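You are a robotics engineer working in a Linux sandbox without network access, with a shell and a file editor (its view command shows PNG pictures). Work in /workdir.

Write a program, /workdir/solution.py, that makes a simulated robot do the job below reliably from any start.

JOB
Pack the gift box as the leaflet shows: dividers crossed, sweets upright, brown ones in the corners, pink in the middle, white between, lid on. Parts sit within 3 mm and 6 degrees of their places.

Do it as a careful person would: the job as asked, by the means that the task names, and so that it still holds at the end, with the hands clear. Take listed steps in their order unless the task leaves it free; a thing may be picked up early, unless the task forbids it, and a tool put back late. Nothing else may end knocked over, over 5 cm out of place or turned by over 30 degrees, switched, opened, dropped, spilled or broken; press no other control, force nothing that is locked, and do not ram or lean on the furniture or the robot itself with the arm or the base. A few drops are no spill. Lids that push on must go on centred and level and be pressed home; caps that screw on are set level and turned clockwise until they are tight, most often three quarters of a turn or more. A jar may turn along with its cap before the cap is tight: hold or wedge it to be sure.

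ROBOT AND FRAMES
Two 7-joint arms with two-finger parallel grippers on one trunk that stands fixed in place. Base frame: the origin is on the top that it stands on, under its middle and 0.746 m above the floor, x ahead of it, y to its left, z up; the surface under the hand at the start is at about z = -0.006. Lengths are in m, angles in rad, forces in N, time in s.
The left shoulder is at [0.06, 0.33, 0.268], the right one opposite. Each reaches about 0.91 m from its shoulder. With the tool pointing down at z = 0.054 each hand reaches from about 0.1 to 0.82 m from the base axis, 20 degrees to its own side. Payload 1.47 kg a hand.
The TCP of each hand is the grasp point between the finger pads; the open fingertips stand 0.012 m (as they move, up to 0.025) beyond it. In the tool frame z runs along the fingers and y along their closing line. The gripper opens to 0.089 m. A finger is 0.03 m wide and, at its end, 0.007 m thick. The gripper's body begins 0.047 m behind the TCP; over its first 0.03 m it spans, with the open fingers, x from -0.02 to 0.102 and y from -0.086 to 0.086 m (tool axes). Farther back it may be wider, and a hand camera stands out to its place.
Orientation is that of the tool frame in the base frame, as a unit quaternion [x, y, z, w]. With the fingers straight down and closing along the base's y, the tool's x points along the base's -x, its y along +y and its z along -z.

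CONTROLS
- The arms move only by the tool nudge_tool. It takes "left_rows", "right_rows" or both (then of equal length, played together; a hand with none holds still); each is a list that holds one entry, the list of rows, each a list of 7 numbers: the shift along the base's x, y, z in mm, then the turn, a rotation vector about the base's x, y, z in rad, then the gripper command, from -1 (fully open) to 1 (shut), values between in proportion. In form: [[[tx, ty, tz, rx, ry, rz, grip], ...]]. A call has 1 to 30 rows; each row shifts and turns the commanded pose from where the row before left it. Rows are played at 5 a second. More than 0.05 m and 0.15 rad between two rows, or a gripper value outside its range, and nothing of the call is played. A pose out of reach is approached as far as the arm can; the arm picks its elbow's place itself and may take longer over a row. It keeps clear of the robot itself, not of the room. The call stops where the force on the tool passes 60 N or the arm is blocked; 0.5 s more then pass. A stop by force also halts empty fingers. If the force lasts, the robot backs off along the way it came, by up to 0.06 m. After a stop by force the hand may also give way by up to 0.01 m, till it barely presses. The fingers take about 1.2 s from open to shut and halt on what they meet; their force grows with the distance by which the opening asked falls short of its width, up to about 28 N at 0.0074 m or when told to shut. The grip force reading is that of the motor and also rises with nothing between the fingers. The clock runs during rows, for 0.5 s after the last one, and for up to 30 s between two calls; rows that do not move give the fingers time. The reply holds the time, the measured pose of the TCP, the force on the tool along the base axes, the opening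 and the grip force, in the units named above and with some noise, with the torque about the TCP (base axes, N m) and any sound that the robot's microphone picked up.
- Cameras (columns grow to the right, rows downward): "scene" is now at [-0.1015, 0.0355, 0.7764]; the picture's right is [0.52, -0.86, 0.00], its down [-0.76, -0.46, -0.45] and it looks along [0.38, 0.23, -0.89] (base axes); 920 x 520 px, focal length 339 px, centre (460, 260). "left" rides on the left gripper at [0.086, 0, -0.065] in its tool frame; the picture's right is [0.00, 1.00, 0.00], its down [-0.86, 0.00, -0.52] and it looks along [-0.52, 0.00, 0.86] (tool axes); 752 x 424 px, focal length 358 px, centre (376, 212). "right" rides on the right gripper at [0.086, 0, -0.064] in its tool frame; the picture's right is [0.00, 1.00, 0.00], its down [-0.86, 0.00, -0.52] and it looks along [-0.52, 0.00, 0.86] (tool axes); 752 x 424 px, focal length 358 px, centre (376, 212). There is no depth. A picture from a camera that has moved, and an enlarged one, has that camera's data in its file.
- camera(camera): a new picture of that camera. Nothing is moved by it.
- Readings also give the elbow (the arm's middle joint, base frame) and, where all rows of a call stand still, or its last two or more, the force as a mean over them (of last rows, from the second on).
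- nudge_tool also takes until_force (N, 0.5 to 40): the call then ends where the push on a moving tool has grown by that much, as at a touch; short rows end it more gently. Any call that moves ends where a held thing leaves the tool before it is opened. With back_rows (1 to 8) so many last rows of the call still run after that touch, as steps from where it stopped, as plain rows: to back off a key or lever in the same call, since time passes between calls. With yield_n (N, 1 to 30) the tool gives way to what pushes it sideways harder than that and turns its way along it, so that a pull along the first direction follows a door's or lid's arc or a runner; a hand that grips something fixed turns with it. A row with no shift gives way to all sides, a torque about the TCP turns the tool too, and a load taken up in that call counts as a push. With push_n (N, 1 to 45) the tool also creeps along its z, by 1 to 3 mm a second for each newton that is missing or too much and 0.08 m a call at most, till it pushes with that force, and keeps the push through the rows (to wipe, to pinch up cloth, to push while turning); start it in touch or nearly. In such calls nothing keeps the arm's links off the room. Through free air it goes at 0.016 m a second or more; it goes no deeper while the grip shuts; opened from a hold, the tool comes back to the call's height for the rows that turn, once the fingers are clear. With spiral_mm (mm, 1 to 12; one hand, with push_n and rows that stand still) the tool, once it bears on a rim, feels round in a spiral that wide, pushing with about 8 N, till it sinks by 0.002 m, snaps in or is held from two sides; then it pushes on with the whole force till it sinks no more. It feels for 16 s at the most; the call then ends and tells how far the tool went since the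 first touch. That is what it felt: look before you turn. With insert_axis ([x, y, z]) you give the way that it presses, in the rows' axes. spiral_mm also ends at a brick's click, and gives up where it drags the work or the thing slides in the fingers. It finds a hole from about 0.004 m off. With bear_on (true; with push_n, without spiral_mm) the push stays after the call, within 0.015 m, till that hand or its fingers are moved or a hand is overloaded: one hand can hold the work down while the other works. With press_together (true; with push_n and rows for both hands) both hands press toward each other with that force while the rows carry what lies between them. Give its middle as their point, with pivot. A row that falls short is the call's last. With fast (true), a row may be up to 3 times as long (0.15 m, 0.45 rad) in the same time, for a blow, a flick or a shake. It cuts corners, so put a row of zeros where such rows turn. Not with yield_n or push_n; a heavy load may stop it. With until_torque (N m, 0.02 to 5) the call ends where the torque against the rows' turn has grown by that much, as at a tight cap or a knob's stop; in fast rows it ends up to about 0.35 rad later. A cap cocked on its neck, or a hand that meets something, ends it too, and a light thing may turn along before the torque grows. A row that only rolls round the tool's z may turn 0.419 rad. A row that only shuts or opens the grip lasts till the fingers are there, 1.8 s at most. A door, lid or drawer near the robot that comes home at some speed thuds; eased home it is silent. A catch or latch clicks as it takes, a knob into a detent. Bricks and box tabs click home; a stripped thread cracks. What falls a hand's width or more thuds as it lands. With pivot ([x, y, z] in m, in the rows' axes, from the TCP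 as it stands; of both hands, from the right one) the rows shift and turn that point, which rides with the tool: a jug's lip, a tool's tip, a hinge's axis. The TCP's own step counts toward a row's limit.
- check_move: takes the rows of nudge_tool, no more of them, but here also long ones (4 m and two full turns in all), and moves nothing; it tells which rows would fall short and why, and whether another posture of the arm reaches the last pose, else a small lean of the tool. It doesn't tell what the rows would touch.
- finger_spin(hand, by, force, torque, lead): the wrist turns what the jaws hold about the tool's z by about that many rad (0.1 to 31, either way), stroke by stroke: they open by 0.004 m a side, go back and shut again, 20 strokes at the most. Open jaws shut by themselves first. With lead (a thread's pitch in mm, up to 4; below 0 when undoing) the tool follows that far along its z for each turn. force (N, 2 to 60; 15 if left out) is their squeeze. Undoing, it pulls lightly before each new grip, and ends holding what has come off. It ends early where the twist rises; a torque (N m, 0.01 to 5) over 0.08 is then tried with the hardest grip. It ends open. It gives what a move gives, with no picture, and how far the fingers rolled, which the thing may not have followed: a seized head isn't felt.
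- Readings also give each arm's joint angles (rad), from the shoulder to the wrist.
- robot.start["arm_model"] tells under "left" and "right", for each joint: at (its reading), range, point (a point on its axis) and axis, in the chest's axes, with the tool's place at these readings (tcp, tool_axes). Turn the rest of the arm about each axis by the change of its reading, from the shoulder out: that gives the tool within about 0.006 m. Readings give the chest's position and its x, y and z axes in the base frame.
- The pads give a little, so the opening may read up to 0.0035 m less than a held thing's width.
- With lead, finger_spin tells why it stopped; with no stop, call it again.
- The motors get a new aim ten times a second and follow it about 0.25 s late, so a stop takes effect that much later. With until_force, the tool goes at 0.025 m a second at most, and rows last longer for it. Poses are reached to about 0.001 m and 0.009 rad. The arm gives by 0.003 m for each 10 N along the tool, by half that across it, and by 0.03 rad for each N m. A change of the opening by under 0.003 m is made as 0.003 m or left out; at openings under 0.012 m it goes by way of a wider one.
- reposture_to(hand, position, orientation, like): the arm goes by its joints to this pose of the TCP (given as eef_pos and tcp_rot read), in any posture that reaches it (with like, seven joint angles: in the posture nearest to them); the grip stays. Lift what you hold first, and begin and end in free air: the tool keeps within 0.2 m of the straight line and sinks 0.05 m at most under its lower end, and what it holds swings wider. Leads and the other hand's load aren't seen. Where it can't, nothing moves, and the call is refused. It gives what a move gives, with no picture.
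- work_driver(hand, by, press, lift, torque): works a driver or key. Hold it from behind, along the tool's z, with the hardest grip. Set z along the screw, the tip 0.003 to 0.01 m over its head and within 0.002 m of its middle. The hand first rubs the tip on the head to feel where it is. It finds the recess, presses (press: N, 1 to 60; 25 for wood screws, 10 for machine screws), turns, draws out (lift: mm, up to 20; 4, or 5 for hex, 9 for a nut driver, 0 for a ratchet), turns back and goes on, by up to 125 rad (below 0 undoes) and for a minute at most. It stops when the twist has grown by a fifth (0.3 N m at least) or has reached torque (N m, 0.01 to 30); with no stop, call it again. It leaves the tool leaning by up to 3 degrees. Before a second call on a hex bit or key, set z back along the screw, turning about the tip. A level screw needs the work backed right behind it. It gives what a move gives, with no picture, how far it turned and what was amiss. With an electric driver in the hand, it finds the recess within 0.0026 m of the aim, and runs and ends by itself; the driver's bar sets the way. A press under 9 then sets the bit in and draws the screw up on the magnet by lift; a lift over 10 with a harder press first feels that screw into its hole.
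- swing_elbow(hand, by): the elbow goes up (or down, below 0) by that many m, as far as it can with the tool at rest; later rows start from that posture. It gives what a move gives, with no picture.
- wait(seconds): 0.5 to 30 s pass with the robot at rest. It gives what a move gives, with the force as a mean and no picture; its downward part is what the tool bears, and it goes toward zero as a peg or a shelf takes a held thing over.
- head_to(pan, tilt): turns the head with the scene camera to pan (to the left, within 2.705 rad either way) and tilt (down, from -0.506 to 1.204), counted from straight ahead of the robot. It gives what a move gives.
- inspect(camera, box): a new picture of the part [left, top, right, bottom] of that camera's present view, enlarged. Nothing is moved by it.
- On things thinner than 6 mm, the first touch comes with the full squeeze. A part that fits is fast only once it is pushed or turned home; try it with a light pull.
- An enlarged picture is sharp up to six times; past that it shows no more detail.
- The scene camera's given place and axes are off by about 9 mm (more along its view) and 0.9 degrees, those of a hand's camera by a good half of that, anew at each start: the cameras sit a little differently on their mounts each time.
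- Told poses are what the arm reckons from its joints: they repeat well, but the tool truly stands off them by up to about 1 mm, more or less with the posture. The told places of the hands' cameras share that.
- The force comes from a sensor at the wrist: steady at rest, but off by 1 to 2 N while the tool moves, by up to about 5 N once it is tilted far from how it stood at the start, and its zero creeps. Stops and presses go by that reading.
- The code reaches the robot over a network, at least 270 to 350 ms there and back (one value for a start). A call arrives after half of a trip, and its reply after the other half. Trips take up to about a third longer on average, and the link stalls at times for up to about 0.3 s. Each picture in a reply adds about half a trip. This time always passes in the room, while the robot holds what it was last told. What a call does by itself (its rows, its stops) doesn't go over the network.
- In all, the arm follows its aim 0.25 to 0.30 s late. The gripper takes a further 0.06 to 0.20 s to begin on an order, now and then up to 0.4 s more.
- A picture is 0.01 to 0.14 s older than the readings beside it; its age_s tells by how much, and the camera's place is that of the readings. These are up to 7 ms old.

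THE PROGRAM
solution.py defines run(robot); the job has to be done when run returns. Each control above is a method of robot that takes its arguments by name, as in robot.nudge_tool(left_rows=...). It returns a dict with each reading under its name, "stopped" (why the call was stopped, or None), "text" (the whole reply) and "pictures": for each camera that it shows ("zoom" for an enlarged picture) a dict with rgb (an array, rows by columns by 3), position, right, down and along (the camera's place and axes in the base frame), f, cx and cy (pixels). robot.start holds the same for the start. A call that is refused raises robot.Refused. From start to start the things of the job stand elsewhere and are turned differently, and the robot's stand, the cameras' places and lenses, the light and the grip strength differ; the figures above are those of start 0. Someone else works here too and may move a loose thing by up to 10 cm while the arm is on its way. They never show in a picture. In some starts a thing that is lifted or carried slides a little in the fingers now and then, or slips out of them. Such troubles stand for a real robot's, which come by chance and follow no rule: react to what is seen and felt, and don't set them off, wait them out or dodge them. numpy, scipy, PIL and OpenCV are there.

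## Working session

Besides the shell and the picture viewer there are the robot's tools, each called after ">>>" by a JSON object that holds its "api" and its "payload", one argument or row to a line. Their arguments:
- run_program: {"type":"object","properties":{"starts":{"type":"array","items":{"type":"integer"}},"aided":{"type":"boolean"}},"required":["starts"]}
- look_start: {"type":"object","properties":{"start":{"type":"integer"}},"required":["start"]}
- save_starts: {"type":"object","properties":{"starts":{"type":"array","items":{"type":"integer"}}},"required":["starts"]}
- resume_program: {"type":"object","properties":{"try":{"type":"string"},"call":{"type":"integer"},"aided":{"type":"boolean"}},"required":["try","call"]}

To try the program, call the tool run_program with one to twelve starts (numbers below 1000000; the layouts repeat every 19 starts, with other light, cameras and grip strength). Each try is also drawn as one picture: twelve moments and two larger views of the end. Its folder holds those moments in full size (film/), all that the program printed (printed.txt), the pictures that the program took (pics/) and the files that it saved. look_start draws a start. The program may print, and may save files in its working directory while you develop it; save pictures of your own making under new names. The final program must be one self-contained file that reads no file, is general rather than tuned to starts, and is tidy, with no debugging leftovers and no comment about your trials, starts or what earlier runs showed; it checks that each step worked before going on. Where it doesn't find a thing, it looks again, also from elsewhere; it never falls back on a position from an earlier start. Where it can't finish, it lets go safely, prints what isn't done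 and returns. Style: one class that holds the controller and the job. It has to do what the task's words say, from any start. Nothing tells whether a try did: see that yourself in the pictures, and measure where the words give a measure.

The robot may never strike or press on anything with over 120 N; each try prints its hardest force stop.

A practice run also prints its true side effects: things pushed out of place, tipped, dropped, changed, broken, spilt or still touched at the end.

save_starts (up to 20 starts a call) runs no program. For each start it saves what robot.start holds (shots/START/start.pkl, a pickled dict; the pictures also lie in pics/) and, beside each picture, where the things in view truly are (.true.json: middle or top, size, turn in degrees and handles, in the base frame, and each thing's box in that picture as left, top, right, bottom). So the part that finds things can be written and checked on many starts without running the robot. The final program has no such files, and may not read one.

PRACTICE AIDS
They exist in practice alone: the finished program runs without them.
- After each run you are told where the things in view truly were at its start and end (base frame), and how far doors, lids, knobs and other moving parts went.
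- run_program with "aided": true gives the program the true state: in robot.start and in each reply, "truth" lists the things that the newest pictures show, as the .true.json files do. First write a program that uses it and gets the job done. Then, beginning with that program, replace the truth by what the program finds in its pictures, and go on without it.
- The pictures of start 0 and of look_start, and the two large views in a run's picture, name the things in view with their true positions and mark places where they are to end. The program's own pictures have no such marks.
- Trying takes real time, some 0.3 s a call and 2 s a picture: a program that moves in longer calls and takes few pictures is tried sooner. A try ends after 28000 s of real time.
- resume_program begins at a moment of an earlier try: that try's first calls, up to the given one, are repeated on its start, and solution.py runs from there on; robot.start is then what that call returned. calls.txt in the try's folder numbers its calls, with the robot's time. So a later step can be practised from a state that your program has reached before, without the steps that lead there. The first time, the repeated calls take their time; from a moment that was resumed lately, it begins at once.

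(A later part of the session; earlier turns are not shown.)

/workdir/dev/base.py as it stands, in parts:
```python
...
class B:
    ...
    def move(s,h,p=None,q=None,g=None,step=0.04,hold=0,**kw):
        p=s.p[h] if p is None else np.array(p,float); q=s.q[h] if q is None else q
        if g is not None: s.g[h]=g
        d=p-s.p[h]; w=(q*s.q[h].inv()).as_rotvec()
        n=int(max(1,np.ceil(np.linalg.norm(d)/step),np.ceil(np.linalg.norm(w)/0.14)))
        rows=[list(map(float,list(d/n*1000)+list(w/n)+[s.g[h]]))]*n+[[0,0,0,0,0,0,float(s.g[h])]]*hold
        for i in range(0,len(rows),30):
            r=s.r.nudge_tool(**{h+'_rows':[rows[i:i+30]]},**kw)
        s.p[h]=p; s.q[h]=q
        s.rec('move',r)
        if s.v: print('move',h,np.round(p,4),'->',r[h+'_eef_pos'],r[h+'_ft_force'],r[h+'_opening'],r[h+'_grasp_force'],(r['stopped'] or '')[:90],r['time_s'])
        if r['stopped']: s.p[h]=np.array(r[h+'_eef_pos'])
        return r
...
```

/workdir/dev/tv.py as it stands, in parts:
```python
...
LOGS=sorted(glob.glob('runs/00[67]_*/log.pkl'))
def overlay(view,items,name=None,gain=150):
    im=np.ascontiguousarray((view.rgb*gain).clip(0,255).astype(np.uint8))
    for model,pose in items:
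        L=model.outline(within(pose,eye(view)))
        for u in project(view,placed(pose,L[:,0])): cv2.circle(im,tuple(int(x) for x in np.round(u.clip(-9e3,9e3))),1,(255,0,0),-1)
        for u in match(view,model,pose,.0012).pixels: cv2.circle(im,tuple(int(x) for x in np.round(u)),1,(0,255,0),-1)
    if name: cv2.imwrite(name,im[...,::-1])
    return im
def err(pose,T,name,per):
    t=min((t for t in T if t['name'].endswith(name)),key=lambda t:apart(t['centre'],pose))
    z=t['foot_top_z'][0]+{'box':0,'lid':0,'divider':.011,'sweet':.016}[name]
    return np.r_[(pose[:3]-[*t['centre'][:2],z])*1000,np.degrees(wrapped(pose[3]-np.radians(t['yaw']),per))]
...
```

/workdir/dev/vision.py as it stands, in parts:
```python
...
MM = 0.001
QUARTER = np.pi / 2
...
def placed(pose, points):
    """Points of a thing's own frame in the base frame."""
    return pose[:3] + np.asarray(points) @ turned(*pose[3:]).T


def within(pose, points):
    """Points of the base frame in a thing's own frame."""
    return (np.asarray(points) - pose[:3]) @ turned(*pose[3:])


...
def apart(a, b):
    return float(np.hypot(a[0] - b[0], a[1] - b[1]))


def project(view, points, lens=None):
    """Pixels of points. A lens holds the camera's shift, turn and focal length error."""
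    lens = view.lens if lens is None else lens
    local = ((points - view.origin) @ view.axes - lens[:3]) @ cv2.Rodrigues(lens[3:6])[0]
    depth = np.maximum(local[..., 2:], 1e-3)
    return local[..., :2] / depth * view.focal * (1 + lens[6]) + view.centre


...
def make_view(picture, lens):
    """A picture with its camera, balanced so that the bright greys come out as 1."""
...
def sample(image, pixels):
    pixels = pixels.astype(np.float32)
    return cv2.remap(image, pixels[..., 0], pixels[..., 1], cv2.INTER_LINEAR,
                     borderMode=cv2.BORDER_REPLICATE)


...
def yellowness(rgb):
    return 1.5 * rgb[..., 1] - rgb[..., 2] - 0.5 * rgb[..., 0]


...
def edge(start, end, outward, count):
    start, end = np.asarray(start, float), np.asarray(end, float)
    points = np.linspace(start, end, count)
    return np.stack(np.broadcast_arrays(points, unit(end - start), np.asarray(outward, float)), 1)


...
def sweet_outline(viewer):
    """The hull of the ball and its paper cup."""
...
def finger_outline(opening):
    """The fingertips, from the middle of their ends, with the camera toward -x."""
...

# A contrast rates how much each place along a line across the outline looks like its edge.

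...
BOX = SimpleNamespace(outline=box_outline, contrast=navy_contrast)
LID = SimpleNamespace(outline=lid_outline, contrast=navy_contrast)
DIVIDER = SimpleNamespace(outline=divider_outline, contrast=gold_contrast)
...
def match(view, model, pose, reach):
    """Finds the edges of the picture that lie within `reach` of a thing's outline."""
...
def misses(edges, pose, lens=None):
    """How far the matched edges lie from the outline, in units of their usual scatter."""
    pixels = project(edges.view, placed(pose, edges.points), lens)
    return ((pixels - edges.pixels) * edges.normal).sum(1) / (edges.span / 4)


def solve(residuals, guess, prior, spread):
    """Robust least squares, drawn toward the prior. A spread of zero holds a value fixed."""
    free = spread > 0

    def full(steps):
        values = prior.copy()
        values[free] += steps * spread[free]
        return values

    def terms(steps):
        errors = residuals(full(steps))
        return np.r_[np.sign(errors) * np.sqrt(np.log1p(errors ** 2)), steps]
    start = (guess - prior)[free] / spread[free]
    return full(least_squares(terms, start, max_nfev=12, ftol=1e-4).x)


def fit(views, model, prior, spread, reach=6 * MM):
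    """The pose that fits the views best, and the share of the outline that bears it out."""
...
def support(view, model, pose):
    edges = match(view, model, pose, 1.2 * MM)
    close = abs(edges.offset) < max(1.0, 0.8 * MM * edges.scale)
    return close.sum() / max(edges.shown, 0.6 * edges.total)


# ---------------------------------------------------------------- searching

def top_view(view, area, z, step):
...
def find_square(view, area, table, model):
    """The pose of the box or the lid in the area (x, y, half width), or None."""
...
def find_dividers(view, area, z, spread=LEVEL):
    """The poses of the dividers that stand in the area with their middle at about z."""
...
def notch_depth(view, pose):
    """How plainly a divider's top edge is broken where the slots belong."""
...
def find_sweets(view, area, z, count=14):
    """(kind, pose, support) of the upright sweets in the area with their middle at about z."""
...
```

View /workdir/start0/pics/000_scene.png

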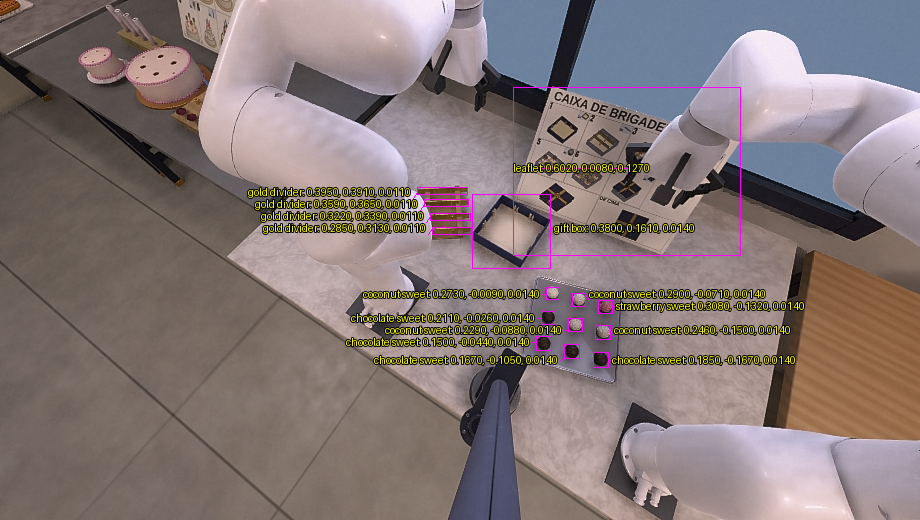

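View /workdir/pics/m.png

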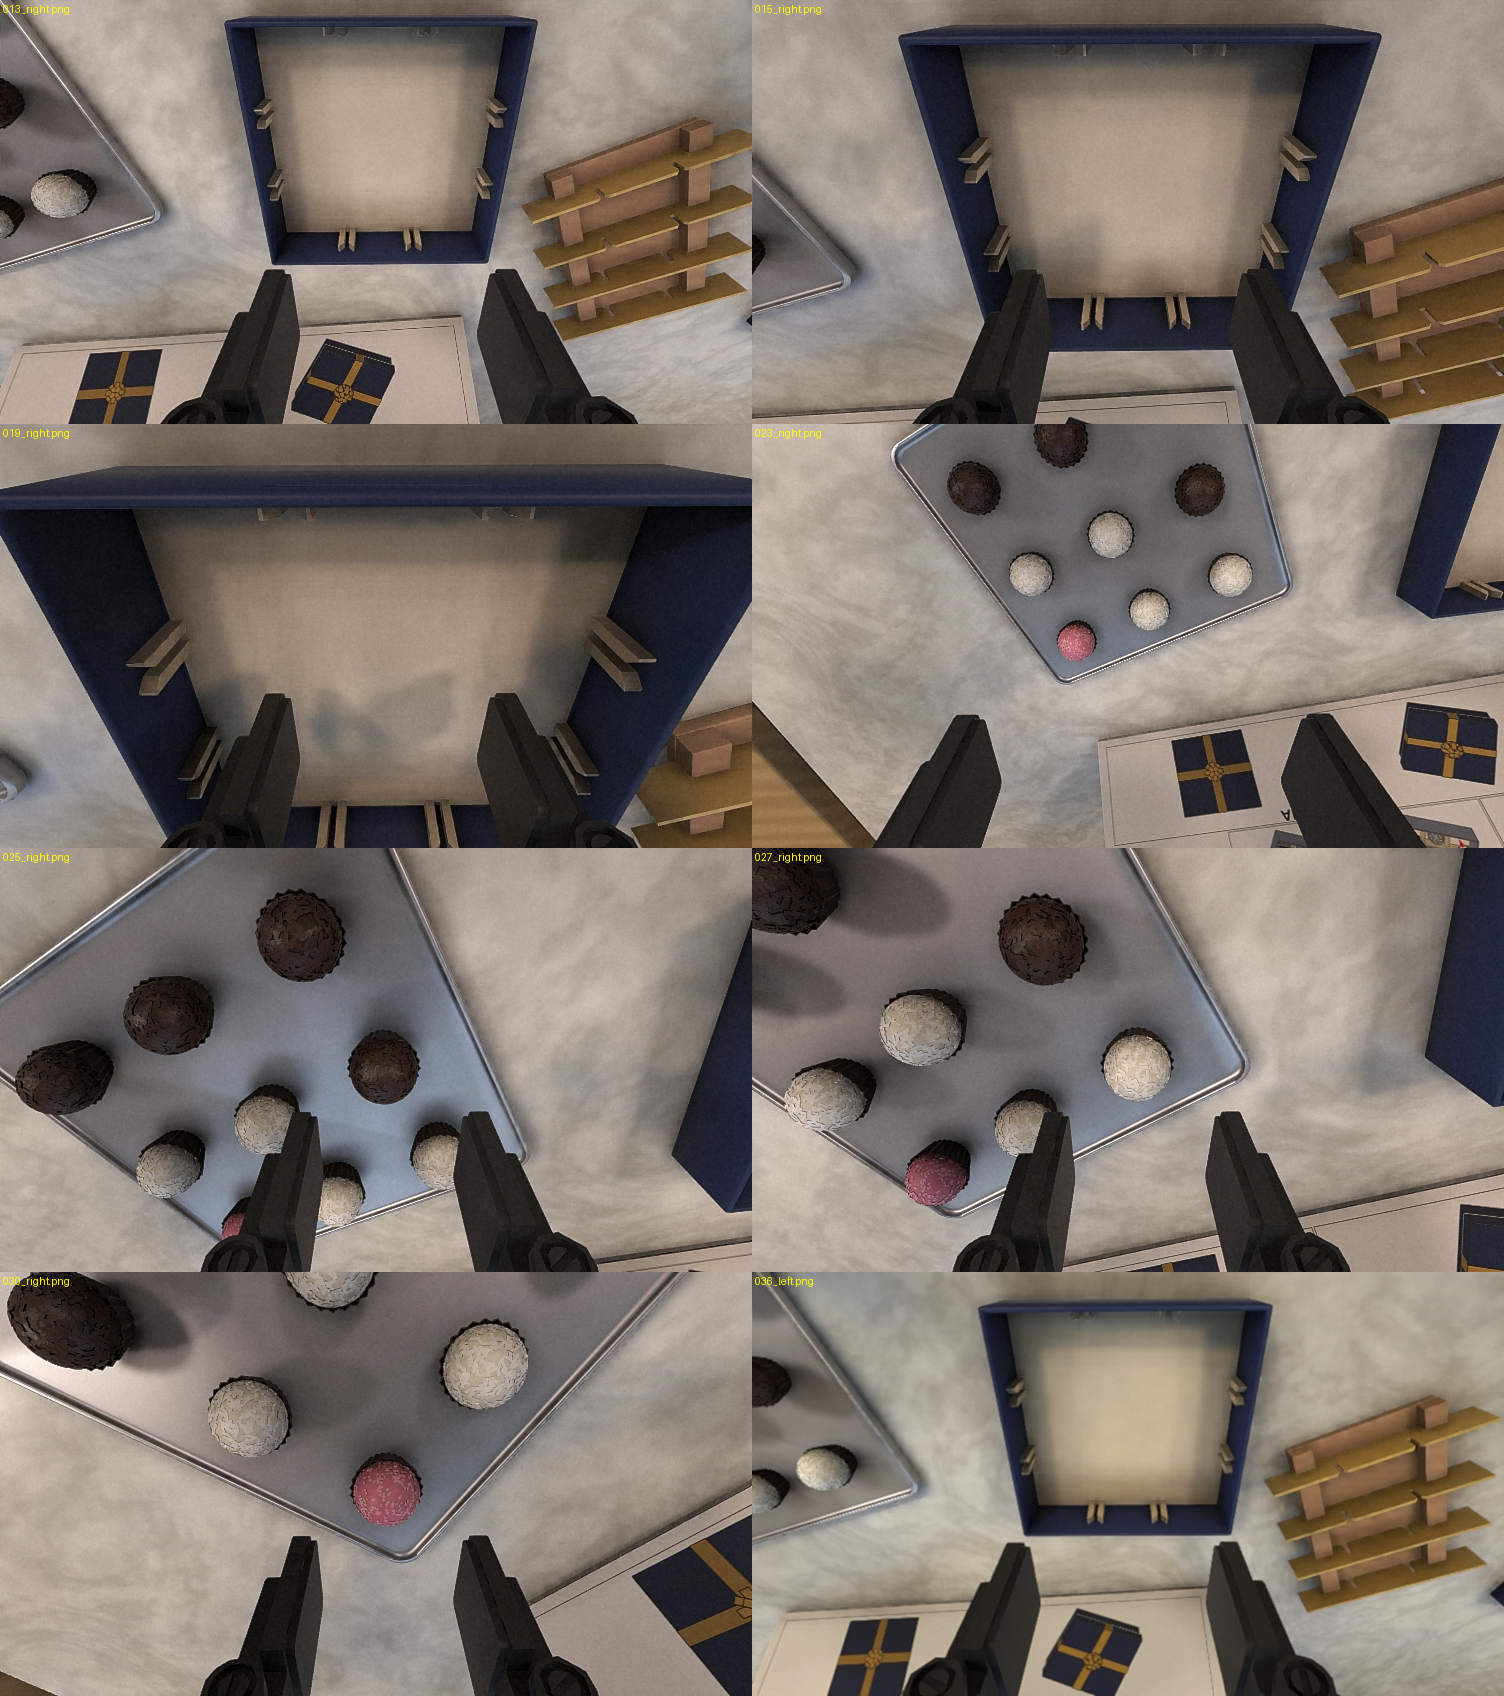

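```bash
cd /workdir && python - <<'E'
s=open('dev/vision.py').read()
s=s.replace('''# ---------------------------------------------------------------- searching
''','''def fit_lens(views, box, fingers, opening):
    """A hand camera's errors and the box's pose, from views of the box; the last shows the fingers."""
    jaws = SimpleNamespace(outline=lambda viewer: finger_outline(opening), contrast=black_contrast)
    prior = np.r_[np.zeros(7), box]
    spread = np.r_[[5 * MM] * 3, [0.012] * 3, 0.015, 0.02, 0.02, 0.02, 0.1, 0, 0]
    values = prior
    poses = [fit([view], BOX, box, [0.01, 0.01, 0.01, 0.03, 0.01, 0.01])[0] for view in views]
    tips = fit(views[-1:], jaws, fingers, [5 * MM] * 3 + [0.012, 0, 0], 10 * MM)[0]
    for reach in (1.2 * MM, 1.2 * MM, 0.6 * MM):
        matches = [match(view, BOX, pose, reach) for view, pose in zip(views, poses)]
        held = match(views[-1], jaws, tips, reach)
        values = solve(lambda v: np.concatenate([misses(m, v[7:], v[:7]) for m in matches]
                                                + [misses(held, fingers, v[:7])]),
                       values, prior, spread, robust=values is not prior)
        poses, tips = [values[7:]] * len(views), fingers
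        for view in views:
            view.lens = values[:7]
    share = min([support(view, BOX, values[7:]) for view in views] + [support(views[-1], jaws, fingers)])
    return values[:7], values[7:], share


# ---------------------------------------------------------------- searching
''')
s=s.replace('def solve(residuals, guess, prior, spread):','def solve(residuals, guess, prior, spread, robust=True):')
s=s.replace('return np.r_[np.sign(errors) * np.sqrt(np.log1p(errors ** 2)), steps]','return np.r_[np.sign(errors) * np.sqrt(np.log1p(errors ** 2)) if robust else errors, steps]')
open('dev/vision.py','w').write(s)
E
cat > dev/tc.py <<'E'
from tv import *
def tiplen(w): return np.interp(w,[0,.015,.03,.045,.06,.0888],[.0243,.025,.0248,.0233,.0209,.012])
def handpose(r,h):
    R=Rotation.from_quat(r[h+'_tcp_rot']); p=np.array(r[h+'_eef_pos'])+R.apply([0,0,tiplen(r[h+'_opening'])])
    return np.r_[p,(R*Rotation.from_euler('Y',np.pi)).as_euler('ZYX')]
def calib(log,h):
    rs=[r for tag,r in log if tag in('box','fingers') and r['cam']==h]
    vs=[make_view(r['pictures'][h],np.zeros(7)) for r in rs]
    b=find_square(vs[1],(*rs[1][h+'_eef_pos'][:2],.2),-.005,BOX)
    lens,box,share=fit_lens(vs,b,handpose(rs[-1],h),rs[-1][h+'_opening'])
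    return lens,box,share,rs,vs
if __name__=='__main__':
  for f in LOGS:
    log=pickle.load(open(f,'rb')); print(f)
    for h in('right','left'):
        t=time.time()
        lens,box,share,rs,vs=calib(log,h)
        jaws = SimpleNamespace(outline=lambda viewer: finger_outline(rs[-1][h+'_opening']), contrast=black_contrast)
        print(' ',h,lens[:3]*1000,np.degrees(lens[3:6]),round(lens[6]*100,2),'box',err(box,rs[1]['truth'],'box',QUARTER),err(box,rs[2]['truth'],'box',QUARTER),round(share,2),[round(float(support(v,BOX,box)),2) for v in vs],round(time.time()-t,1))
        if 'start5' in f: overlay(vs[-1],[(BOX,box),(jaws,handpose(rs[-1],h))],f'pics/c_{h}.png')
E
python dev/tc.py; python - <<'E'
import cv2
im=cv2.imread('/workdir/pics/c_right.png')[250:424,150:650]
cv2.imwrite('/workdir/pics/m.png',cv2.resize(im,None,fx=3,fy=3,interpolation=cv2.INTER_NEAREST))
E
```

```text
runs/006_start16/log.pkl
  right [-2.3 -2.7 -8.1] [ 0.  -0.4  0.1] -0.2 box [ 0.6 -0.3 -1.6  0.1] [ 0.6 -0.3 -1.6  0.1] 0.52 [0.74, 0.62, 0.52] 0.3
  left [3.7 6.2 6.7] [-0.1 -0.5  0.5] -0.2 box [ 0.7 -0.7 -1.7 -0.1] [-0.3 -0.7 -1.7 -0.1] 0.57 [0.86, 0.62, 0.57] 0.3
runs/007_start0/log.pkl
  right [ -0.8  -6.8 -11.4] [ 0.  -0.3 -0. ] -0.37 box [-0.2  0.2 -2.  -0.2] [-0.2  0.2 -2.  -0.2] 0.01 [0.01, 0.84, 0.51] 0.3
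  left [ 2.8  1.  -8.6] [-0.1 -0.1  0.1] -0.27 box [-0.9 -0.1 -2.1  0.1] [-0.9 -0.1 -2.1  0.1] 0.52 [0.86, 0.84, 0.52] 0.3
runs/007_start11/log.pkl
  right [-0.5  0.3 -6.4] [-0.1  0.3  0.3] -0.36 box [ 0.5 -0.6 -2.6 -0.1] [-0.5 -0.6 -2.6 -0.1] 0.6 [0.77, 0.6, 0.61] 0.3
  left [-2.5  0.3  4.5] [-0.2  0.2  0.4] -0.67 box [-0.2  0.7 -2.8 -0.2] [-0.2  0.7 -2.8 -0.2] 0.67 [0.87, 0.75, 0.67] 0.3
runs/007_start2/log.pkl
  right [ 7.1 -0.5  8. ] [ 0.2 -0.3  0. ] -0.53 box [ 0.8 -1.1 -2.5 -0.1] [-0.2 -1.1 -2.5 -0.1] 0.7 [0.81, 0.7, 0.71] 0.3
  left [2.6 3.2 9.2] [ 0.1 -0.5 -0.2] -0.39 box [ 1.  -0.3 -1.5  0.2] [ 0.   0.7 -1.5  0.2] 0.26 [0.78, 0.64, 0.26] 0.3
runs/007_start29/log.pkl
  right [-4.1 -4.1 -0.5] [ 0.4  0.2 -0.4] -0.23 box [ 0.4 -0.5 -1.8  0.1] [ 0.4 -0.5 -1.8  0.1] 0.56 [0.75, 0.62, 0.56] 0.3
  left [ -5.    1.  -11.6] [0.  0.3 0.2] 0.04 box [ 0.  -0.2 -2.3  0. ] [-1.  -0.2 -2.3  0. ] 0.54 [0.75, 0.63, 0.54] 0.3
runs/007_start5/log.pkl
  right [-4.9 -1.   4.4] [-0.1  0.6  0.2] -0.59 box [ 0.2  0.3 -2.1  0.2] [ 0.2  0.3 -2.1  0.2] 0.61 [0.82, 0.68, 0.61] 0.3
  left [ 3.9 -2.2 -6.5] [-0.2 -0.3  0.4] -0.27 box [-0.6  0.3 -2.1  0.2] [-1.6  0.3 -2.1  0.2] 0.54 [0.79, 0.6, 0.54] 0.3
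runs/007_start7/log.pkl
  right [-2.7  0.6  7.1] [-0.1 -0.5  0.1] -0.44 box [ 0.2  0.1 -1.4 -0.3] [ 0.2  0.1 -1.4 -0.3] 0.66 [0.79, 0.7, 0.66] 0.3
  left [1.2 0.7 2.5] [-0.1  0.2  0.1] -0.64 box [-0.2 -0.4 -1.6 -0.4] [-0.2 -0.4 -1.6 -0.4] 0.64 [0.79, 0.73, 0.64] 0.3
```

View /workdir/pics/m.png

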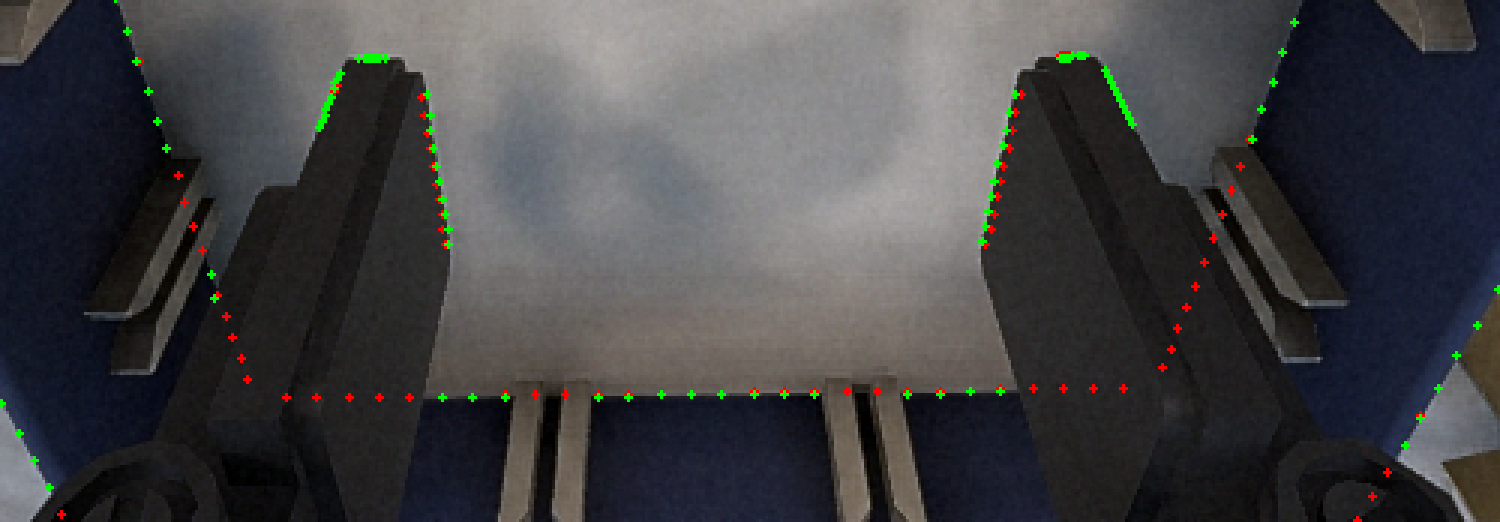

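```bash
cd /workdir && cat > dev/tc2.py <<'E'
from tc import *
import vision
def mk(padd,backd,xh,ztip,zpad):
    def finger_outline(opening):
        parts = []
        for way in (-1, 1):
            pad, back = way * (opening / 2+padd*MM), way * (opening / 2 + backd * MM)
            parts += [
                edge([-xh * MM, pad + way * 3.3 * MM, ztip * MM], [-xh * MM, back - way * 1.3 * MM, ztip * MM],[-1, 0, 0], 8),
                edge([-xh * MM, back, 2.5 * MM], [-xh * MM, back, 12 * MM], [0, way, 0], 10),
                edge([-11 * MM, pad, zpad * MM], [11 * MM, pad, zpad * MM], [0, -way, 0], 10)]
        return np.concatenate(parts)
    vision.finger_outline=finger_outline
logs=[pickle.load(open(f,'rb')) for f in LOGS]
np.set_printoptions(precision=2)
for P in [(0,7,15.5,.4,1),(-.9,6.5,15.5,.4,1),(-.6,6.8,15.5,.4,1)]:
    mk(*P); E=[];R=[]
    for log in logs:
        for h in('right','left'):
            lens,box,share,rs,vs=calib(log,h)
            t=[r for tag,r in log if tag=='touch' and r['cam']==h][0]
            E.append(np.r_[err(box,rs[2]['truth'],'box',QUARTER),(handpose(t,h)[2]-box[2])*1000,lens[6]*100,rs[-1][h+'_opening']*1000,t[h+'_ft_force'][2]])
            jaws = SimpleNamespace(outline=lambda viewer: vision.finger_outline(rs[-1][h+'_opening']), contrast=black_contrast)
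            m=match(vs[-1],jaws,handpose(rs[-1],h),.001)
            if len(m.offset)==56: R.append([m.offset[a:b].mean() for a,b in((0,8),(8,18),(18,28),(28,36),(36,46),(46,56))])
    print(P,np.mean(E,0),np.std(E,0)); print('   res',np.mean(R,0),np.std(R,0),len(R))
E
python dev/tc2.py
```

```text
(0, 7, 15.5, 0.4, 1) [-0.24 -0.1  -2.02 -0.03  6.2  -0.37 59.96  0.86] [0.56 0.5  0.41 0.19 0.29 0.19 0.05 0.8 ]
   res [-0.13  0.16  1.23 -0.12  0.13  1.44] [0.11 0.04 0.39 0.1  0.04 0.43] 14
(-0.9, 6.5, 15.5, 0.4, 1) [ 0.8  -0.11 -3.39 -0.05  7.57 -0.32 59.96  0.86] [0.54 0.47 0.45 0.17 0.28 0.24 0.05 0.8 ]
   res [-0.   -0.05 -0.07 -0.    0.05  0.06] [0.12 0.12 0.17 0.1  0.14 0.18] 14
(-0.6, 6.8, 15.5, 0.4, 1) [ 0.19 -0.13 -2.63 -0.05  6.81 -0.32 59.96  0.86] [0.54 0.46 0.43 0.17 0.28 0.24 0.05 0.8 ]
   res [-0.05  0.02  0.04 -0.05  0.12  0.17] [0.13 0.12 0.17 0.09 0.14 0.19] 14
```

```bash
cd /workdir && python - <<'E'
s=open('dev/vision.py').read()
a=s.index('def finger_outline'); b=s.index('# A contrast rates')
s=s[:a]+'''def finger_outline(opening):
    """The fingertips, from the middle of their ends, with the camera toward -x."""
    parts = []
    for way in (-1, 1):
        scale, pad = np.array([1, way, 1]) * MM, [0, way * opening / 2, 0]
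        for start, end, outward in (([-15.4, 2.9, 2.6], [-15.4, 5.7, 2.6], [-1, 0, 0]),
                                    ([-15.4, 7, 4.5], [-15.4, 7, 14], [0, way, 0]),
                                    ([-11, -0.45, 3.2], [11, -0.45, 3.2], [0, -way, 0])):
            parts.append(edge(start * scale + pad, end * scale + pad, outward, 10))
    return np.concatenate(parts)


'''+s[b:]
open('dev/vision.py','w').write(s)
E
cat > dev/th.py <<'E'
from tc import *
for f in LOGS:
    log=pickle.load(open(f,'rb')); print(f)
    L={};B={}
    for h in('right','left'):
        L[h],B[h],share,rs,vs=calib(log,h); print('  ',h,err(B[h],rs[2]['truth'],'box',QUARTER))
        if 'start5' in f and h=='right':
            v=vs[1]; im=cv2.resize(np.ascontiguousarray(rs[1]['pictures'][h]['rgb']),None,fx=4,fy=4,interpolation=cv2.INTER_CUBIC)
            for t in [t for t in log[1][1]['truth'] if t['name'].endswith('divider')]:
                p=np.r_[t['centre'][:2],B[h][2]+.017,np.radians(t['yaw']),0,0]
                p,_=fit(vs[:2],DIVIDER,p,[.002,.002,.001,.02,0,0],.003)
                for z in(10,14,18,22):
                    for x in (30,35,40,45,50,55):
                      for sg in(1,-1):
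                        u=project(v,placed(p,[sg*x*MM,0,(z-17)*MM]))*4+1.5; cv2.circle(im,(int(u[0]),int(u[1])),2,(0,255,0) if z==18 else (0,0,255),-1)
            cv2.imwrite('pics/m.png',im[600:1696,2100:,::-1])
    for tag,r in log:
        if tag not in('tray','sweet','rack','divider','lid'): continue
        h=r['cam']; v=make_view(r['pictures'][h],L[h]); z=B[h][2]; p=r[h+'_eef_pos']; T=r['truth']+log[1][1]['truth']; t=time.time()
        if tag in('tray','sweet'):
            S=find_sweets(v,(*p[:2],.2 if tag=='tray' else .05),z+.0203); print('   ',tag,[(s.kind[0],err(s.pose,T,'sweet',1)[:3].round(1).tolist(),round(float(s.share),2)) for s in S],round(time.time()-t,1))
        if tag in('rack','divider'):
            D=find_dividers(v,(*p[:2],.2),z+.017,[.02,.02,.001,.2,0,0]); print('   ',tag,[(err(d,T,'divider',np.pi).round(1).tolist(),float(round(support(v,DIVIDER,d),2)),round(float(notch_depth(v,d)),2)) for d in sorted(D,key=lambda d:d[0])],round(time.time()-t,1))
        if tag=='lid':
            l=find_square(v,(*p[:2],.2),z,LID); print('    lid',None if l is None else (err(l,T,'lid',QUARTER),round(support(v,LID,l),2)),round(time.time()-t,1))
print([j['range'] for j in log[0][1]['arm_model']['left']['joints']] if 'joints' in log[0][1]['arm_model']['left'] else log[0][1]['arm_model']['left'])
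E
python dev/th.py
```

```text
runs/006_start16/log.pkl
   right [ 0.7 -0.2  0.5  0.1]
   left [-0.3 -0.6  0.5 -0.1]
    tray [('b', [1.3, 1.2, -2.0], 1.0), ('b', [1.9, 1.0, -1.9], 1.0), ('p', [1.1, -1.6, -1.6], 1.0), ('b', [0.0, 0.5, -2.7], 0.98), ('w', [2.2, -0.4, -1.2], 0.96), ('w', [1.2, -1.0, -1.8], 0.83), ('w', [2.7, 1.6, -8.4], 0.81), ('w', [1.4, -0.7, -6.1], 0.75)] 0.2
    sweet [('b', [2.0, 0.3, 0.0], 1.0)] 0.1
    sweet [('w', [2.0, -0.9, -0.8], 0.94)] 0.1
    sweet [('p', [1.0, -1.1, -1.0], 1.0)] 0.0
    rack [([-0.1, 1.7, -1.3, -0.1], 0.82, 1.31), ([16.7, -33.2, 0.0, -0.1], 0.69, 0.02)] 0.8
    divider [([-0.2, 1.8, 0.2, 0.0], 0.83, 2.33), ([-0.9, 0.9, -1.0, -0.1], 0.86, 1.43), ([14.6, -31.5, 0.5, -0.1], 0.75, 0.02)] 0.7
    lid (array([-0.1,  1.1, -0.3,  0.1]), np.float64(0.92)) 0.1
runs/007_start0/log.pkl
   right [ 0.2  0.1 -0.2 -0.2]
   left [-0.6 -0.1 -0.2  0.1]
    tray [('b', [-0.1, 1.3, -3.3], 1.02), ('b', [1.6, 0.9, -3.5], 1.0), ('b', [0.3, -0.5, -3.0], 1.0), ('p', [1.5, -1.0, -2.0], 0.98), ('b', [-0.5, -0.8, -1.1], 0.9), ('w', [3.4, -0.2, -5.7], 0.81), ('w', [3.1, -0.4, -7.2], 0.75)] 0.2
    sweet [('b', [2.0, -0.2, -0.7], 1.0)] 0.0
    sweet [('w', [4.6, 0.3, 2.1], 0.6)] 0.0
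    sweet [('p', [1.5, -0.5, -1.2], 1.0)] 0.0
    rack [([-0.8, -0.1, -1.4, 0.1], 0.88, 1.2), ([-0.7, 0.1, -0.6, 0.1], 0.86, 1.03), ([0.8, 0.6, -2.2, 0.1], 0.79, 0.03)] 0.8
    divider [([-0.7, -0.1, -0.8, 0.1], 0.86, 0.98), ([-1.0, -0.2, -1.0, 0.1], 0.88, 1.1), ([-1.6, -0.1, -2.1, 0.1], 0.77, 0.03)] 0.8
    lid (array([ 0.7,  0.2, -1.2,  0.3]), np.float64(0.95)) 0.1
runs/007_start11/log.pkl
   right [-0.2 -0.6 -0.7 -0.1]
   left [-0.1  0.7 -0.5 -0.2]
    tray [('b', [0.4, -1.0, -2.6], 1.0), ('b', [1.0, 0.6, -3.6], 1.0), ('b', [0.3, -0.8, -1.4], 0.9), ('w', [3.0, -1.2, -4.2], 0.9), ('p', [3.0, -0.3, -4.3], 0.77), ('w', [3.0, 0.5, -7.7], 0.71), ('w', [2.9, -0.1, -4.3], 0.65), ('w', [2.0, 2.0, -4.6], 0.62)] 0.2
    sweet [('b', [1.4, -0.6, -0.8], 1.0)] 0.0
    sweet [('w', [8.0, -2.3, -10.6], 0.88)] 0.0
    sweet [('p', [0.9, -1.1, -2.0], 0.96)] 0.0
    rack [([-1.1, -0.2, -0.8, 0.2], 0.86, 1.16), ([1.7, -29.9, -0.2, 0.2], 0.8, 0.04), ([0.3, 0.4, -1.1, 0.1], 0.95, 0.03)] 0.8
    divider [([-0.9, -0.2, -0.2, 0.2], 0.86, 1.02), ([-1.2, 0.0, -0.5, 0.2], 0.86, 1.03), ([2.7, -31.5, -0.4, 0.1], 0.75, 0.02), ([-0.5, 1.8, -2.0, 0.1], 1.0, 0.01)] 0.8
    lid (array([-0.8,  0.1, -1. ,  0.1]), np.float64(0.96)) 0.1
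runs/007_start2/log.pkl
   right [-0.1 -1.1 -0.3 -0.1]
   left [0.2 0.7 0.6 0.2]
    tray [('b', [0.3, 0.5, -2.7], 1.0), ('b', [-0.3, -2.0, -1.6], 1.0), ('p', [1.2, -1.2, -2.3], 1.0), ('w', [2.2, -2.4, -9.3], 0.85), ('w', [2.7, -0.4, -4.7], 0.83), ('w', [0.5, 0.4, -3.3], 0.81), ('w', [2.4, -1.4, -4.9], 0.75)] 0.2
    sweet [('b', [0.6, -0.0, -0.3], 1.0)] 0.1
    sweet [('w', [7.7, -1.9, -9.6], 0.81)] 0.1
    sweet [('p', [0.6, -1.1, -1.9], 1.0)] 0.0
    rack [([7.2, -32.4, 0.7, 0.4], 0.81, 0.05), ([8.8, -39.0, 0.5, 0.4], 0.72, 0.22), ([0.4, 1.0, 1.1, 0.6], 0.96, 0.04), ([7.0, -27.7, 1.0, 0.5], 0.85, 0.03)] 0.8
    divider [([0.0, 0.1, 0.7, 0.7], 0.85, 0.96), ([-0.3, 0.8, 0.2, 0.5], 0.87, 1.25), ([8.4, -36.8, 1.0, 0.4], 0.71, 0.03), ([0.4, 0.8, -0.4, 0.6], 1.0, 0.04)] 0.7
runs/007_start29/log.pkl
   right [ 0.7 -0.4  0.1  0.1]
   left [-0.8 -0.1 -0.3  0. ]
    tray [('b', [1.8, 0.8, -4.7], 1.0), ('p', [1.4, -1.6, -2.7], 1.0), ('b', [-0.2, 0.2, -3.6], 1.0), ('b', [0.8, 1.5, -3.7], 0.97), ('w', [-0.1, -2.2, -5.0], 0.96), ('w', [0.8, -0.5, -0.5], 0.9), ('w', [2.3, -2.6, -6.9], 0.88), ('w', [0.1, -0.0, -0.5], 0.85)] 0.3
    sweet [('b', [1.4, -0.8, -1.3], 1.0)] 0.0
    sweet [('w', [1.7, -1.5, -0.8], 0.98)] 0.0
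    sweet [('p', [1.5, -1.6, -1.3], 1.0)] 0.0
    rack [([-0.5, 1.0, 0.4, -0.7], 0.88, 1.01), ([-0.8, 0.9, -0.8, -0.8], 0.79, 1.27), ([-0.6, 1.5, 0.2, -0.8], 0.95, 0.01), ([0.3, 1.0, -2.1, -0.6], 0.82, 0.02)] 0.8
    divider [([-0.2, 0.9, 0.4, -0.7], 0.87, 0.95), ([-0.9, 0.5, -0.5, -0.7], 0.87, 1.67), ([-0.8, -28.9, 0.6, -0.7], 0.77, 0.03), ([-0.6, 2.9, 0.0, -0.7], 0.96, 0.03)] 0.7
    lid (array([ 0.2,  0.4, -1. , -0.1]), np.float64(0.96)) 0.1
runs/007_start5/log.pkl
   right [0.3 0.4 0.1 0.2]
   left [-1.3  0.3 -0.2  0.1]
    tray [('b', [0.1, -0.5, -1.3], 1.0), ('b', [0.5, 1.0, -2.2], 1.0), ('b', [-0.8, 0.4, -0.6], 0.97), ('w', [2.7, 0.2, -7.2], 0.9), ('p', [2.9, -0.3, -3.7], 0.85), ('w', [0.8, -0.5, -1.3], 0.81), ('w', [1.8, 1.1, -3.5], 0.77), ('w', [1.7, 2.3, -3.0], 0.71)] 0.2
    sweet [('b', [0.9, -0.2, 0.2], 1.0)] 0.0
    sweet [('w', [9.0, -1.9, -10.6], 0.9)] 0.0
    sweet [('p', [1.8, -0.4, -1.3], 0.9)] 0.0
    rack [([-2.3, 0.4, -1.4, -0.3], 0.67, 0.9), ([10.2, -27.9, 0.1, -0.2], 0.77, 0.03)] 0.8
    divider [([-3.0, -0.5, -1.3, -0.1], 0.85, 1.04), ([-2.6, 0.1, -1.8, -0.2], 0.71, 1.05)] 0.8
    lid (array([ 0.1, -0.6, -1.1,  0.2]), np.float64(0.97)) 0.1
runs/007_start7/log.pkl
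   right [ 0.3  0.1  0.8 -0.3]
   left [-0.1 -0.3  0.6 -0.4]
    tray [('b', [0.6, 0.6, -1.4], 1.0), ('w', [3.2, -5.7, -11.8], 0.9), ('p', [2.4, -1.4, -2.6], 0.81), ('b', [0.4, 0.3, 0.2], 0.69), ('w', [2.3, -1.9, -7.3], 0.69), ('w', [2.1, -0.0, -2.5], 0.69), ('b', [-0.5, -0.3, 0.6], 0.66), ('w', [2.4, -0.6, -3.4], 0.6)] 0.2
    sweet [('b', [0.7, -0.0, 0.4], 1.0)] 0.0
    sweet [('w', [7.4, -3.4, -8.5], 0.85)] 0.0
    sweet [('p', [1.6, -0.7, -0.6], 0.94)] 0.0
    rack [([0.6, 0.6, 1.6, 0.1], 0.9, 1.01), ([-0.2, 0.3, -0.7, 0.2], 0.87, 1.1), ([0.2, 0.6, -1.2, 0.2], 1.0, 0.03), ([0.9, 0.4, 0.2, 0.2], 0.94, 0.05)] 0.8
    divider [([-0.0, 1.0, 0.7, 0.1], 0.86, 1.07), ([-0.3, 0.4, 0.5, 0.2], 0.87, 0.99), ([1.8, -32.5, 1.6, 0.2], 0.82, 0.03), ([-0.1, 2.7, -1.2, 0.3], 0.99, 0.03)] 0.8
    lid (array([0.3, 0.3, 0.3, 0. ]), np.float64(0.97)) 0.1
{'at': [0.82711, -0.19024, -0.33528, 2.06088, -0.06632, 1.26083, -2.62498], 'range': [[-3.05433, 3.05433], [-2.02458, 2.05949], [-3.05433, 3.05433], [-0.05236, 3.15905], [-3.05433, 3.05433], [-1.65806, 3.10669], [-3.05433, 3.05433]], 'point': [[0.06, 0.33, 0.0], [0.06, 0.33, 0.0], [0.0225, 0.3708, 0.2877], [0.0682, 0.3466, 0.2971], [0.3746, 0.178, 0.2664], [0.3746, 0.178, 0.2664], [0.4407, 0.1404, 0.1694]], 'axis': [[0.0, 0.0, -1.0], [0.736, 0.677, 0.0], [0.128, -0.1392, -0.982], [0.4764, 0.8771, -0.0622], [-0.8277, 0.4712, 0.3047], [0.495, 0.8689, 0.0009], [-0.0006, -0.0006, 1.0]], 'slides': [False, False, False, False, False, False, False], 'tcp': [0.4408, 0.1405, 0.0196], 'tool_axes': [[-1.0, 0.0012, -0.0006], [0.0012, 1.0, 0.0006], [0.0006, 0.0006, -1.0]]}
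```

View /workdir/pics/m.png

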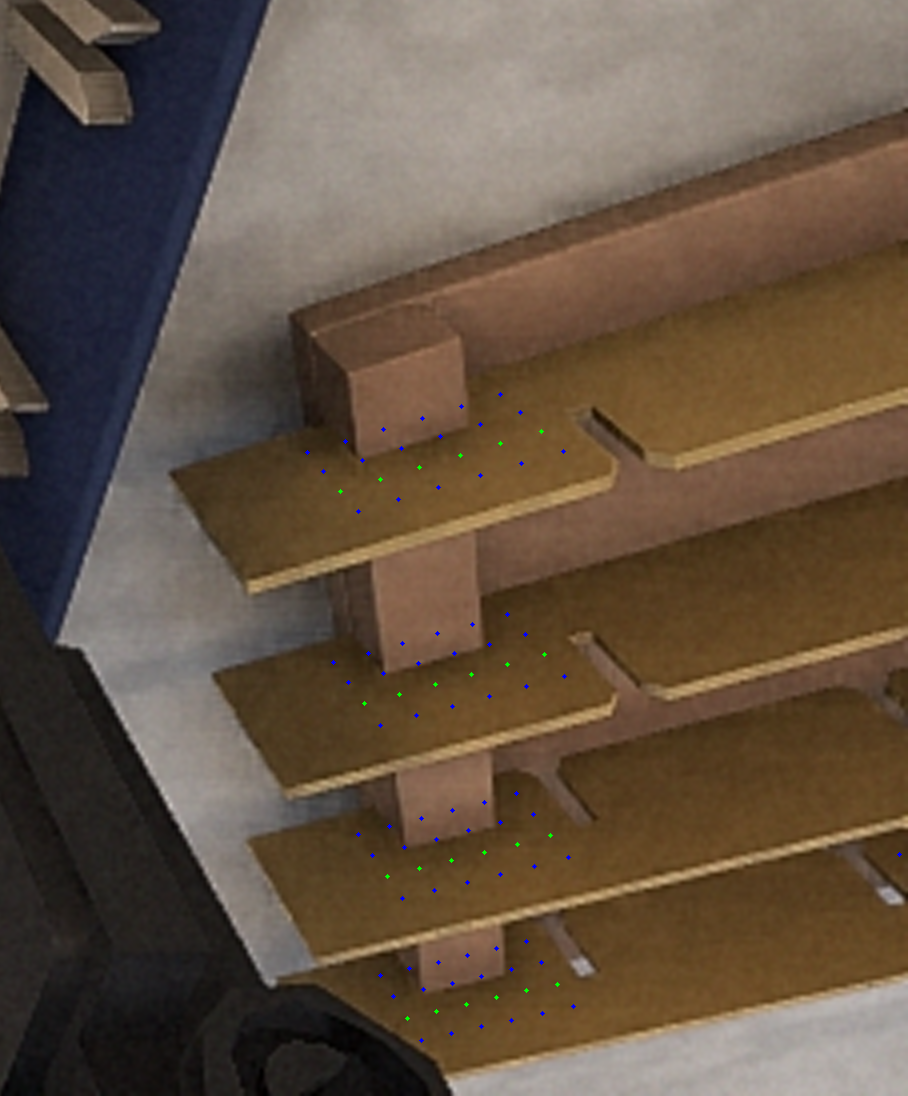

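```bash
cd /workdir && cat > dev/t3.py <<'E'
from tc import *
tiles=[];strips=[]
for f in LOGS[1:]:
    log=pickle.load(open(f,'rb'))
    L={};B={}
    for h in('right','left'): L[h],B[h],share,rs,vs=calib(log,h)
    col=[]
    for tag,r in log:
        if tag not in('sweet','divider'): continue
        h=r['cam']; v=make_view(r['pictures'][h],L[h]); z=B[h][2]; p=r[h+'_eef_pos']; T=r['truth']+log[1][1]['truth']
        t=min((t for t in T if t['name'].endswith(tag)),key=lambda t:apart(t['centre'],p))
        if tag=='sweet':
            pose=np.r_[t['centre'][:2],z+.0203,0,0,0]; u=project(v,pose[:3]).astype(int)
            im=cv2.resize(np.pad(r['pictures'][h]['rgb'],((60,60),(60,60),(0,0)))[u[1]:u[1]+120,u[0]:u[0]+120],None,fx=2,fy=2,interpolation=cv2.INTER_CUBIC)
            for q in project(v,placed(pose,sweet_outline(within(pose,eye(v)))[:,0])): cv2.circle(im,tuple(int(x) for x in (q-u+60)*2+1),1,(0,255,0),-1)
            col.append(im)
        else:
            strips.append(np.ascontiguousarray(r['pictures'][h]['rgb'][:360,256:496]))
    tiles.append(np.vstack(col))
cv2.imwrite('pics/m.png',np.vstack([np.hstack(tiles),np.hstack(strips)])[...,::-1])
E
python dev/t3.py
```

```text
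(no output)
```

View /workdir/pics/m.png

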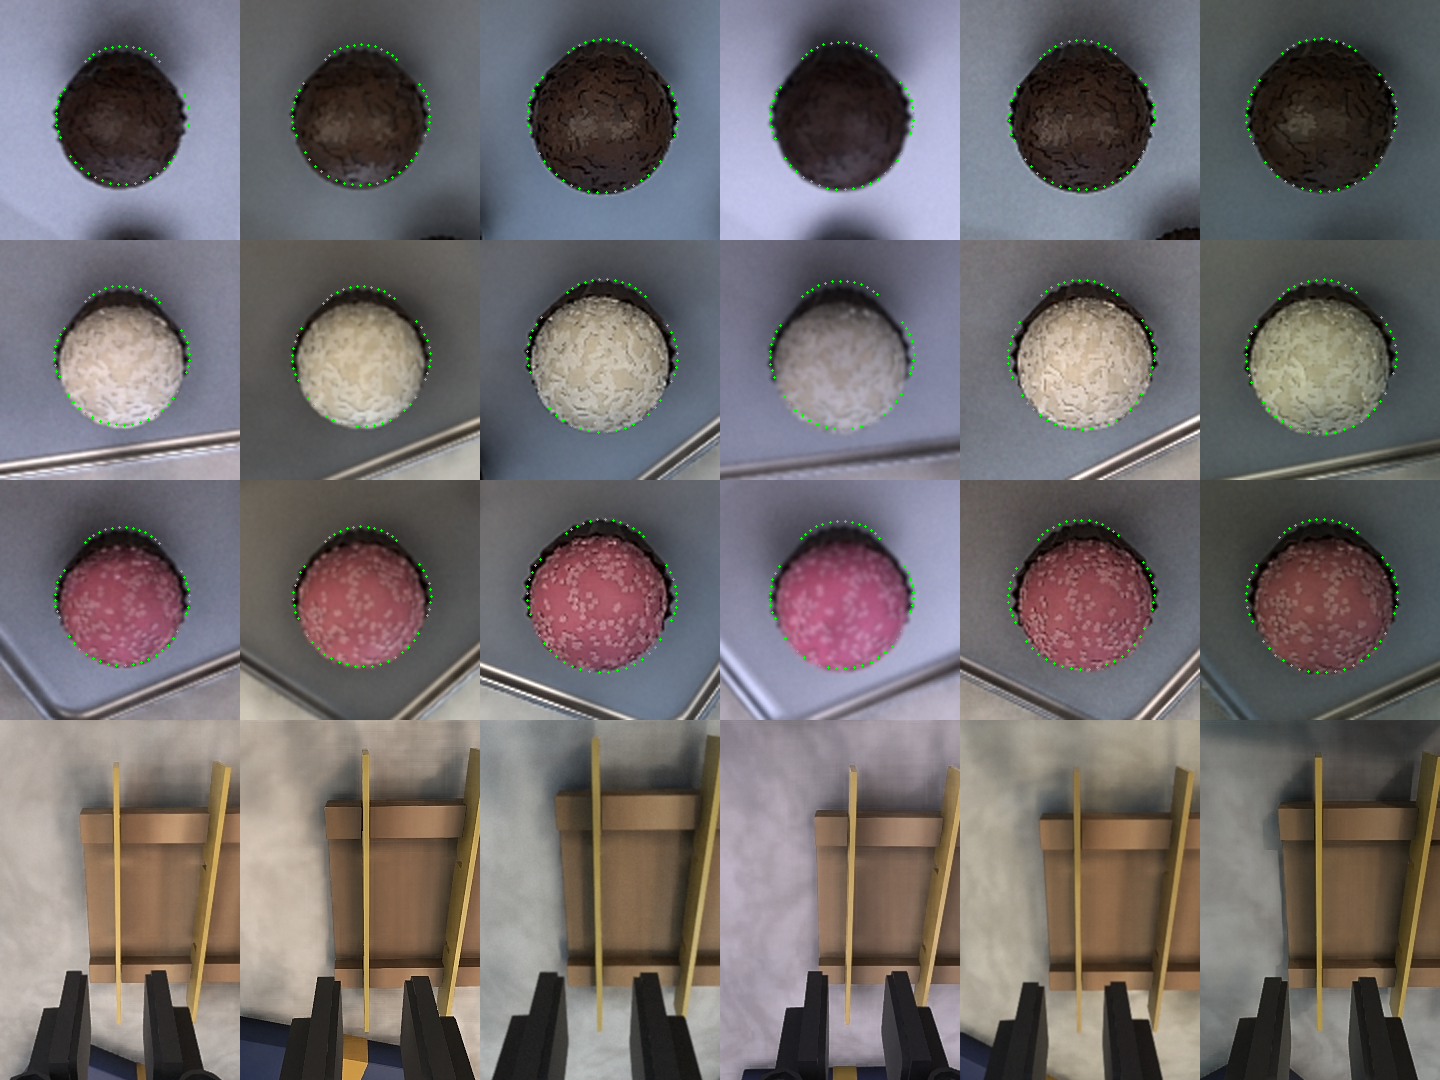

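```bash
cd /workdir && cat > dev/t4.py <<'E'
from tc import *
np.set_printoptions(precision=2)
for f in LOGS:
    log=pickle.load(open(f,'rb'))
    L,B,share,rs,vs=calib(log,'left')
    for tag,r in log:
        if tag!='divider': continue
        h=r['cam']; v=make_view(r['pictures'][h],L); z=B[2]; p=r[h+'_eef_pos']; T=r['truth']+log[1][1]['truth']
        t=min((t for t in T if t['name'].endswith(tag)),key=lambda t:apart(t['centre'],p))
        pose=np.r_[t['centre'][:2],z+.017,np.radians(t['yaw']),0,0]
        pose,sh=fit([v],DIVIDER,pose,[.002,.002,0,.02,0,0],.003)
        def c(y,z,x=(-35,35)):
            rgb=np.median(sample(v.rgb,project(v,placed(pose,[[[a*MM,y*MM,z*MM] for a in np.linspace(*x,30)]])))[0],0)
            return rgb,round(float(yellowness(rgb)/(rgb[1]+.08)),2)
        print(f[9:16],round(sh,2),'top',*c(0,11),'face',*c(-89,4),'rack',*c(-12,-11),'table',*c(40,-17))
E
python dev/t4.py
```

```text
start16 0.96 top [1.16 1.   0.66] 0.24 face [0.63 0.52 0.29] 0.28 rack [0.69 0.56 0.44] 0.08 table [0.97 0.96 0.94] 0.02
start0/ 0.96 top [1.2  1.04 0.65] 0.27 face [0.64 0.52 0.27] 0.31 rack [0.75 0.59 0.46] 0.07 table [1.02 1.01 1.  ] -0.0
start11 0.96 top [0.95 0.86 0.49] 0.34 face [0.48 0.41 0.21] 0.35 rack [0.64 0.52 0.42] 0.05 table [0.98 0.98 0.99] -0.01
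start2/ 1.0 top [1.07 0.95 0.55] 0.33 face [0.47 0.38 0.17] 0.35 rack [0.81 0.64 0.47] 0.11 table [1.02 1.01 0.99] 0.02
start29 0.88 top [1.16 1.03 0.62] 0.31 face [0.68 0.56 0.29] 0.34 rack [0.63 0.53 0.41] 0.12 table [1.   0.99 0.97] 0.02
start5/ 0.9 top [1.03 0.9  0.59] 0.25 face [0.42 0.33 0.17] 0.28 rack [0.78 0.61 0.46] 0.08 table [0.97 0.96 0.94] 0.01
start7/ 0.86 top [1.14 0.96 0.47] 0.39 face [0.48 0.39 0.16] 0.39 rack [0.78 0.61 0.45] 0.11 table [0.95 0.95 0.94] 0.01
```

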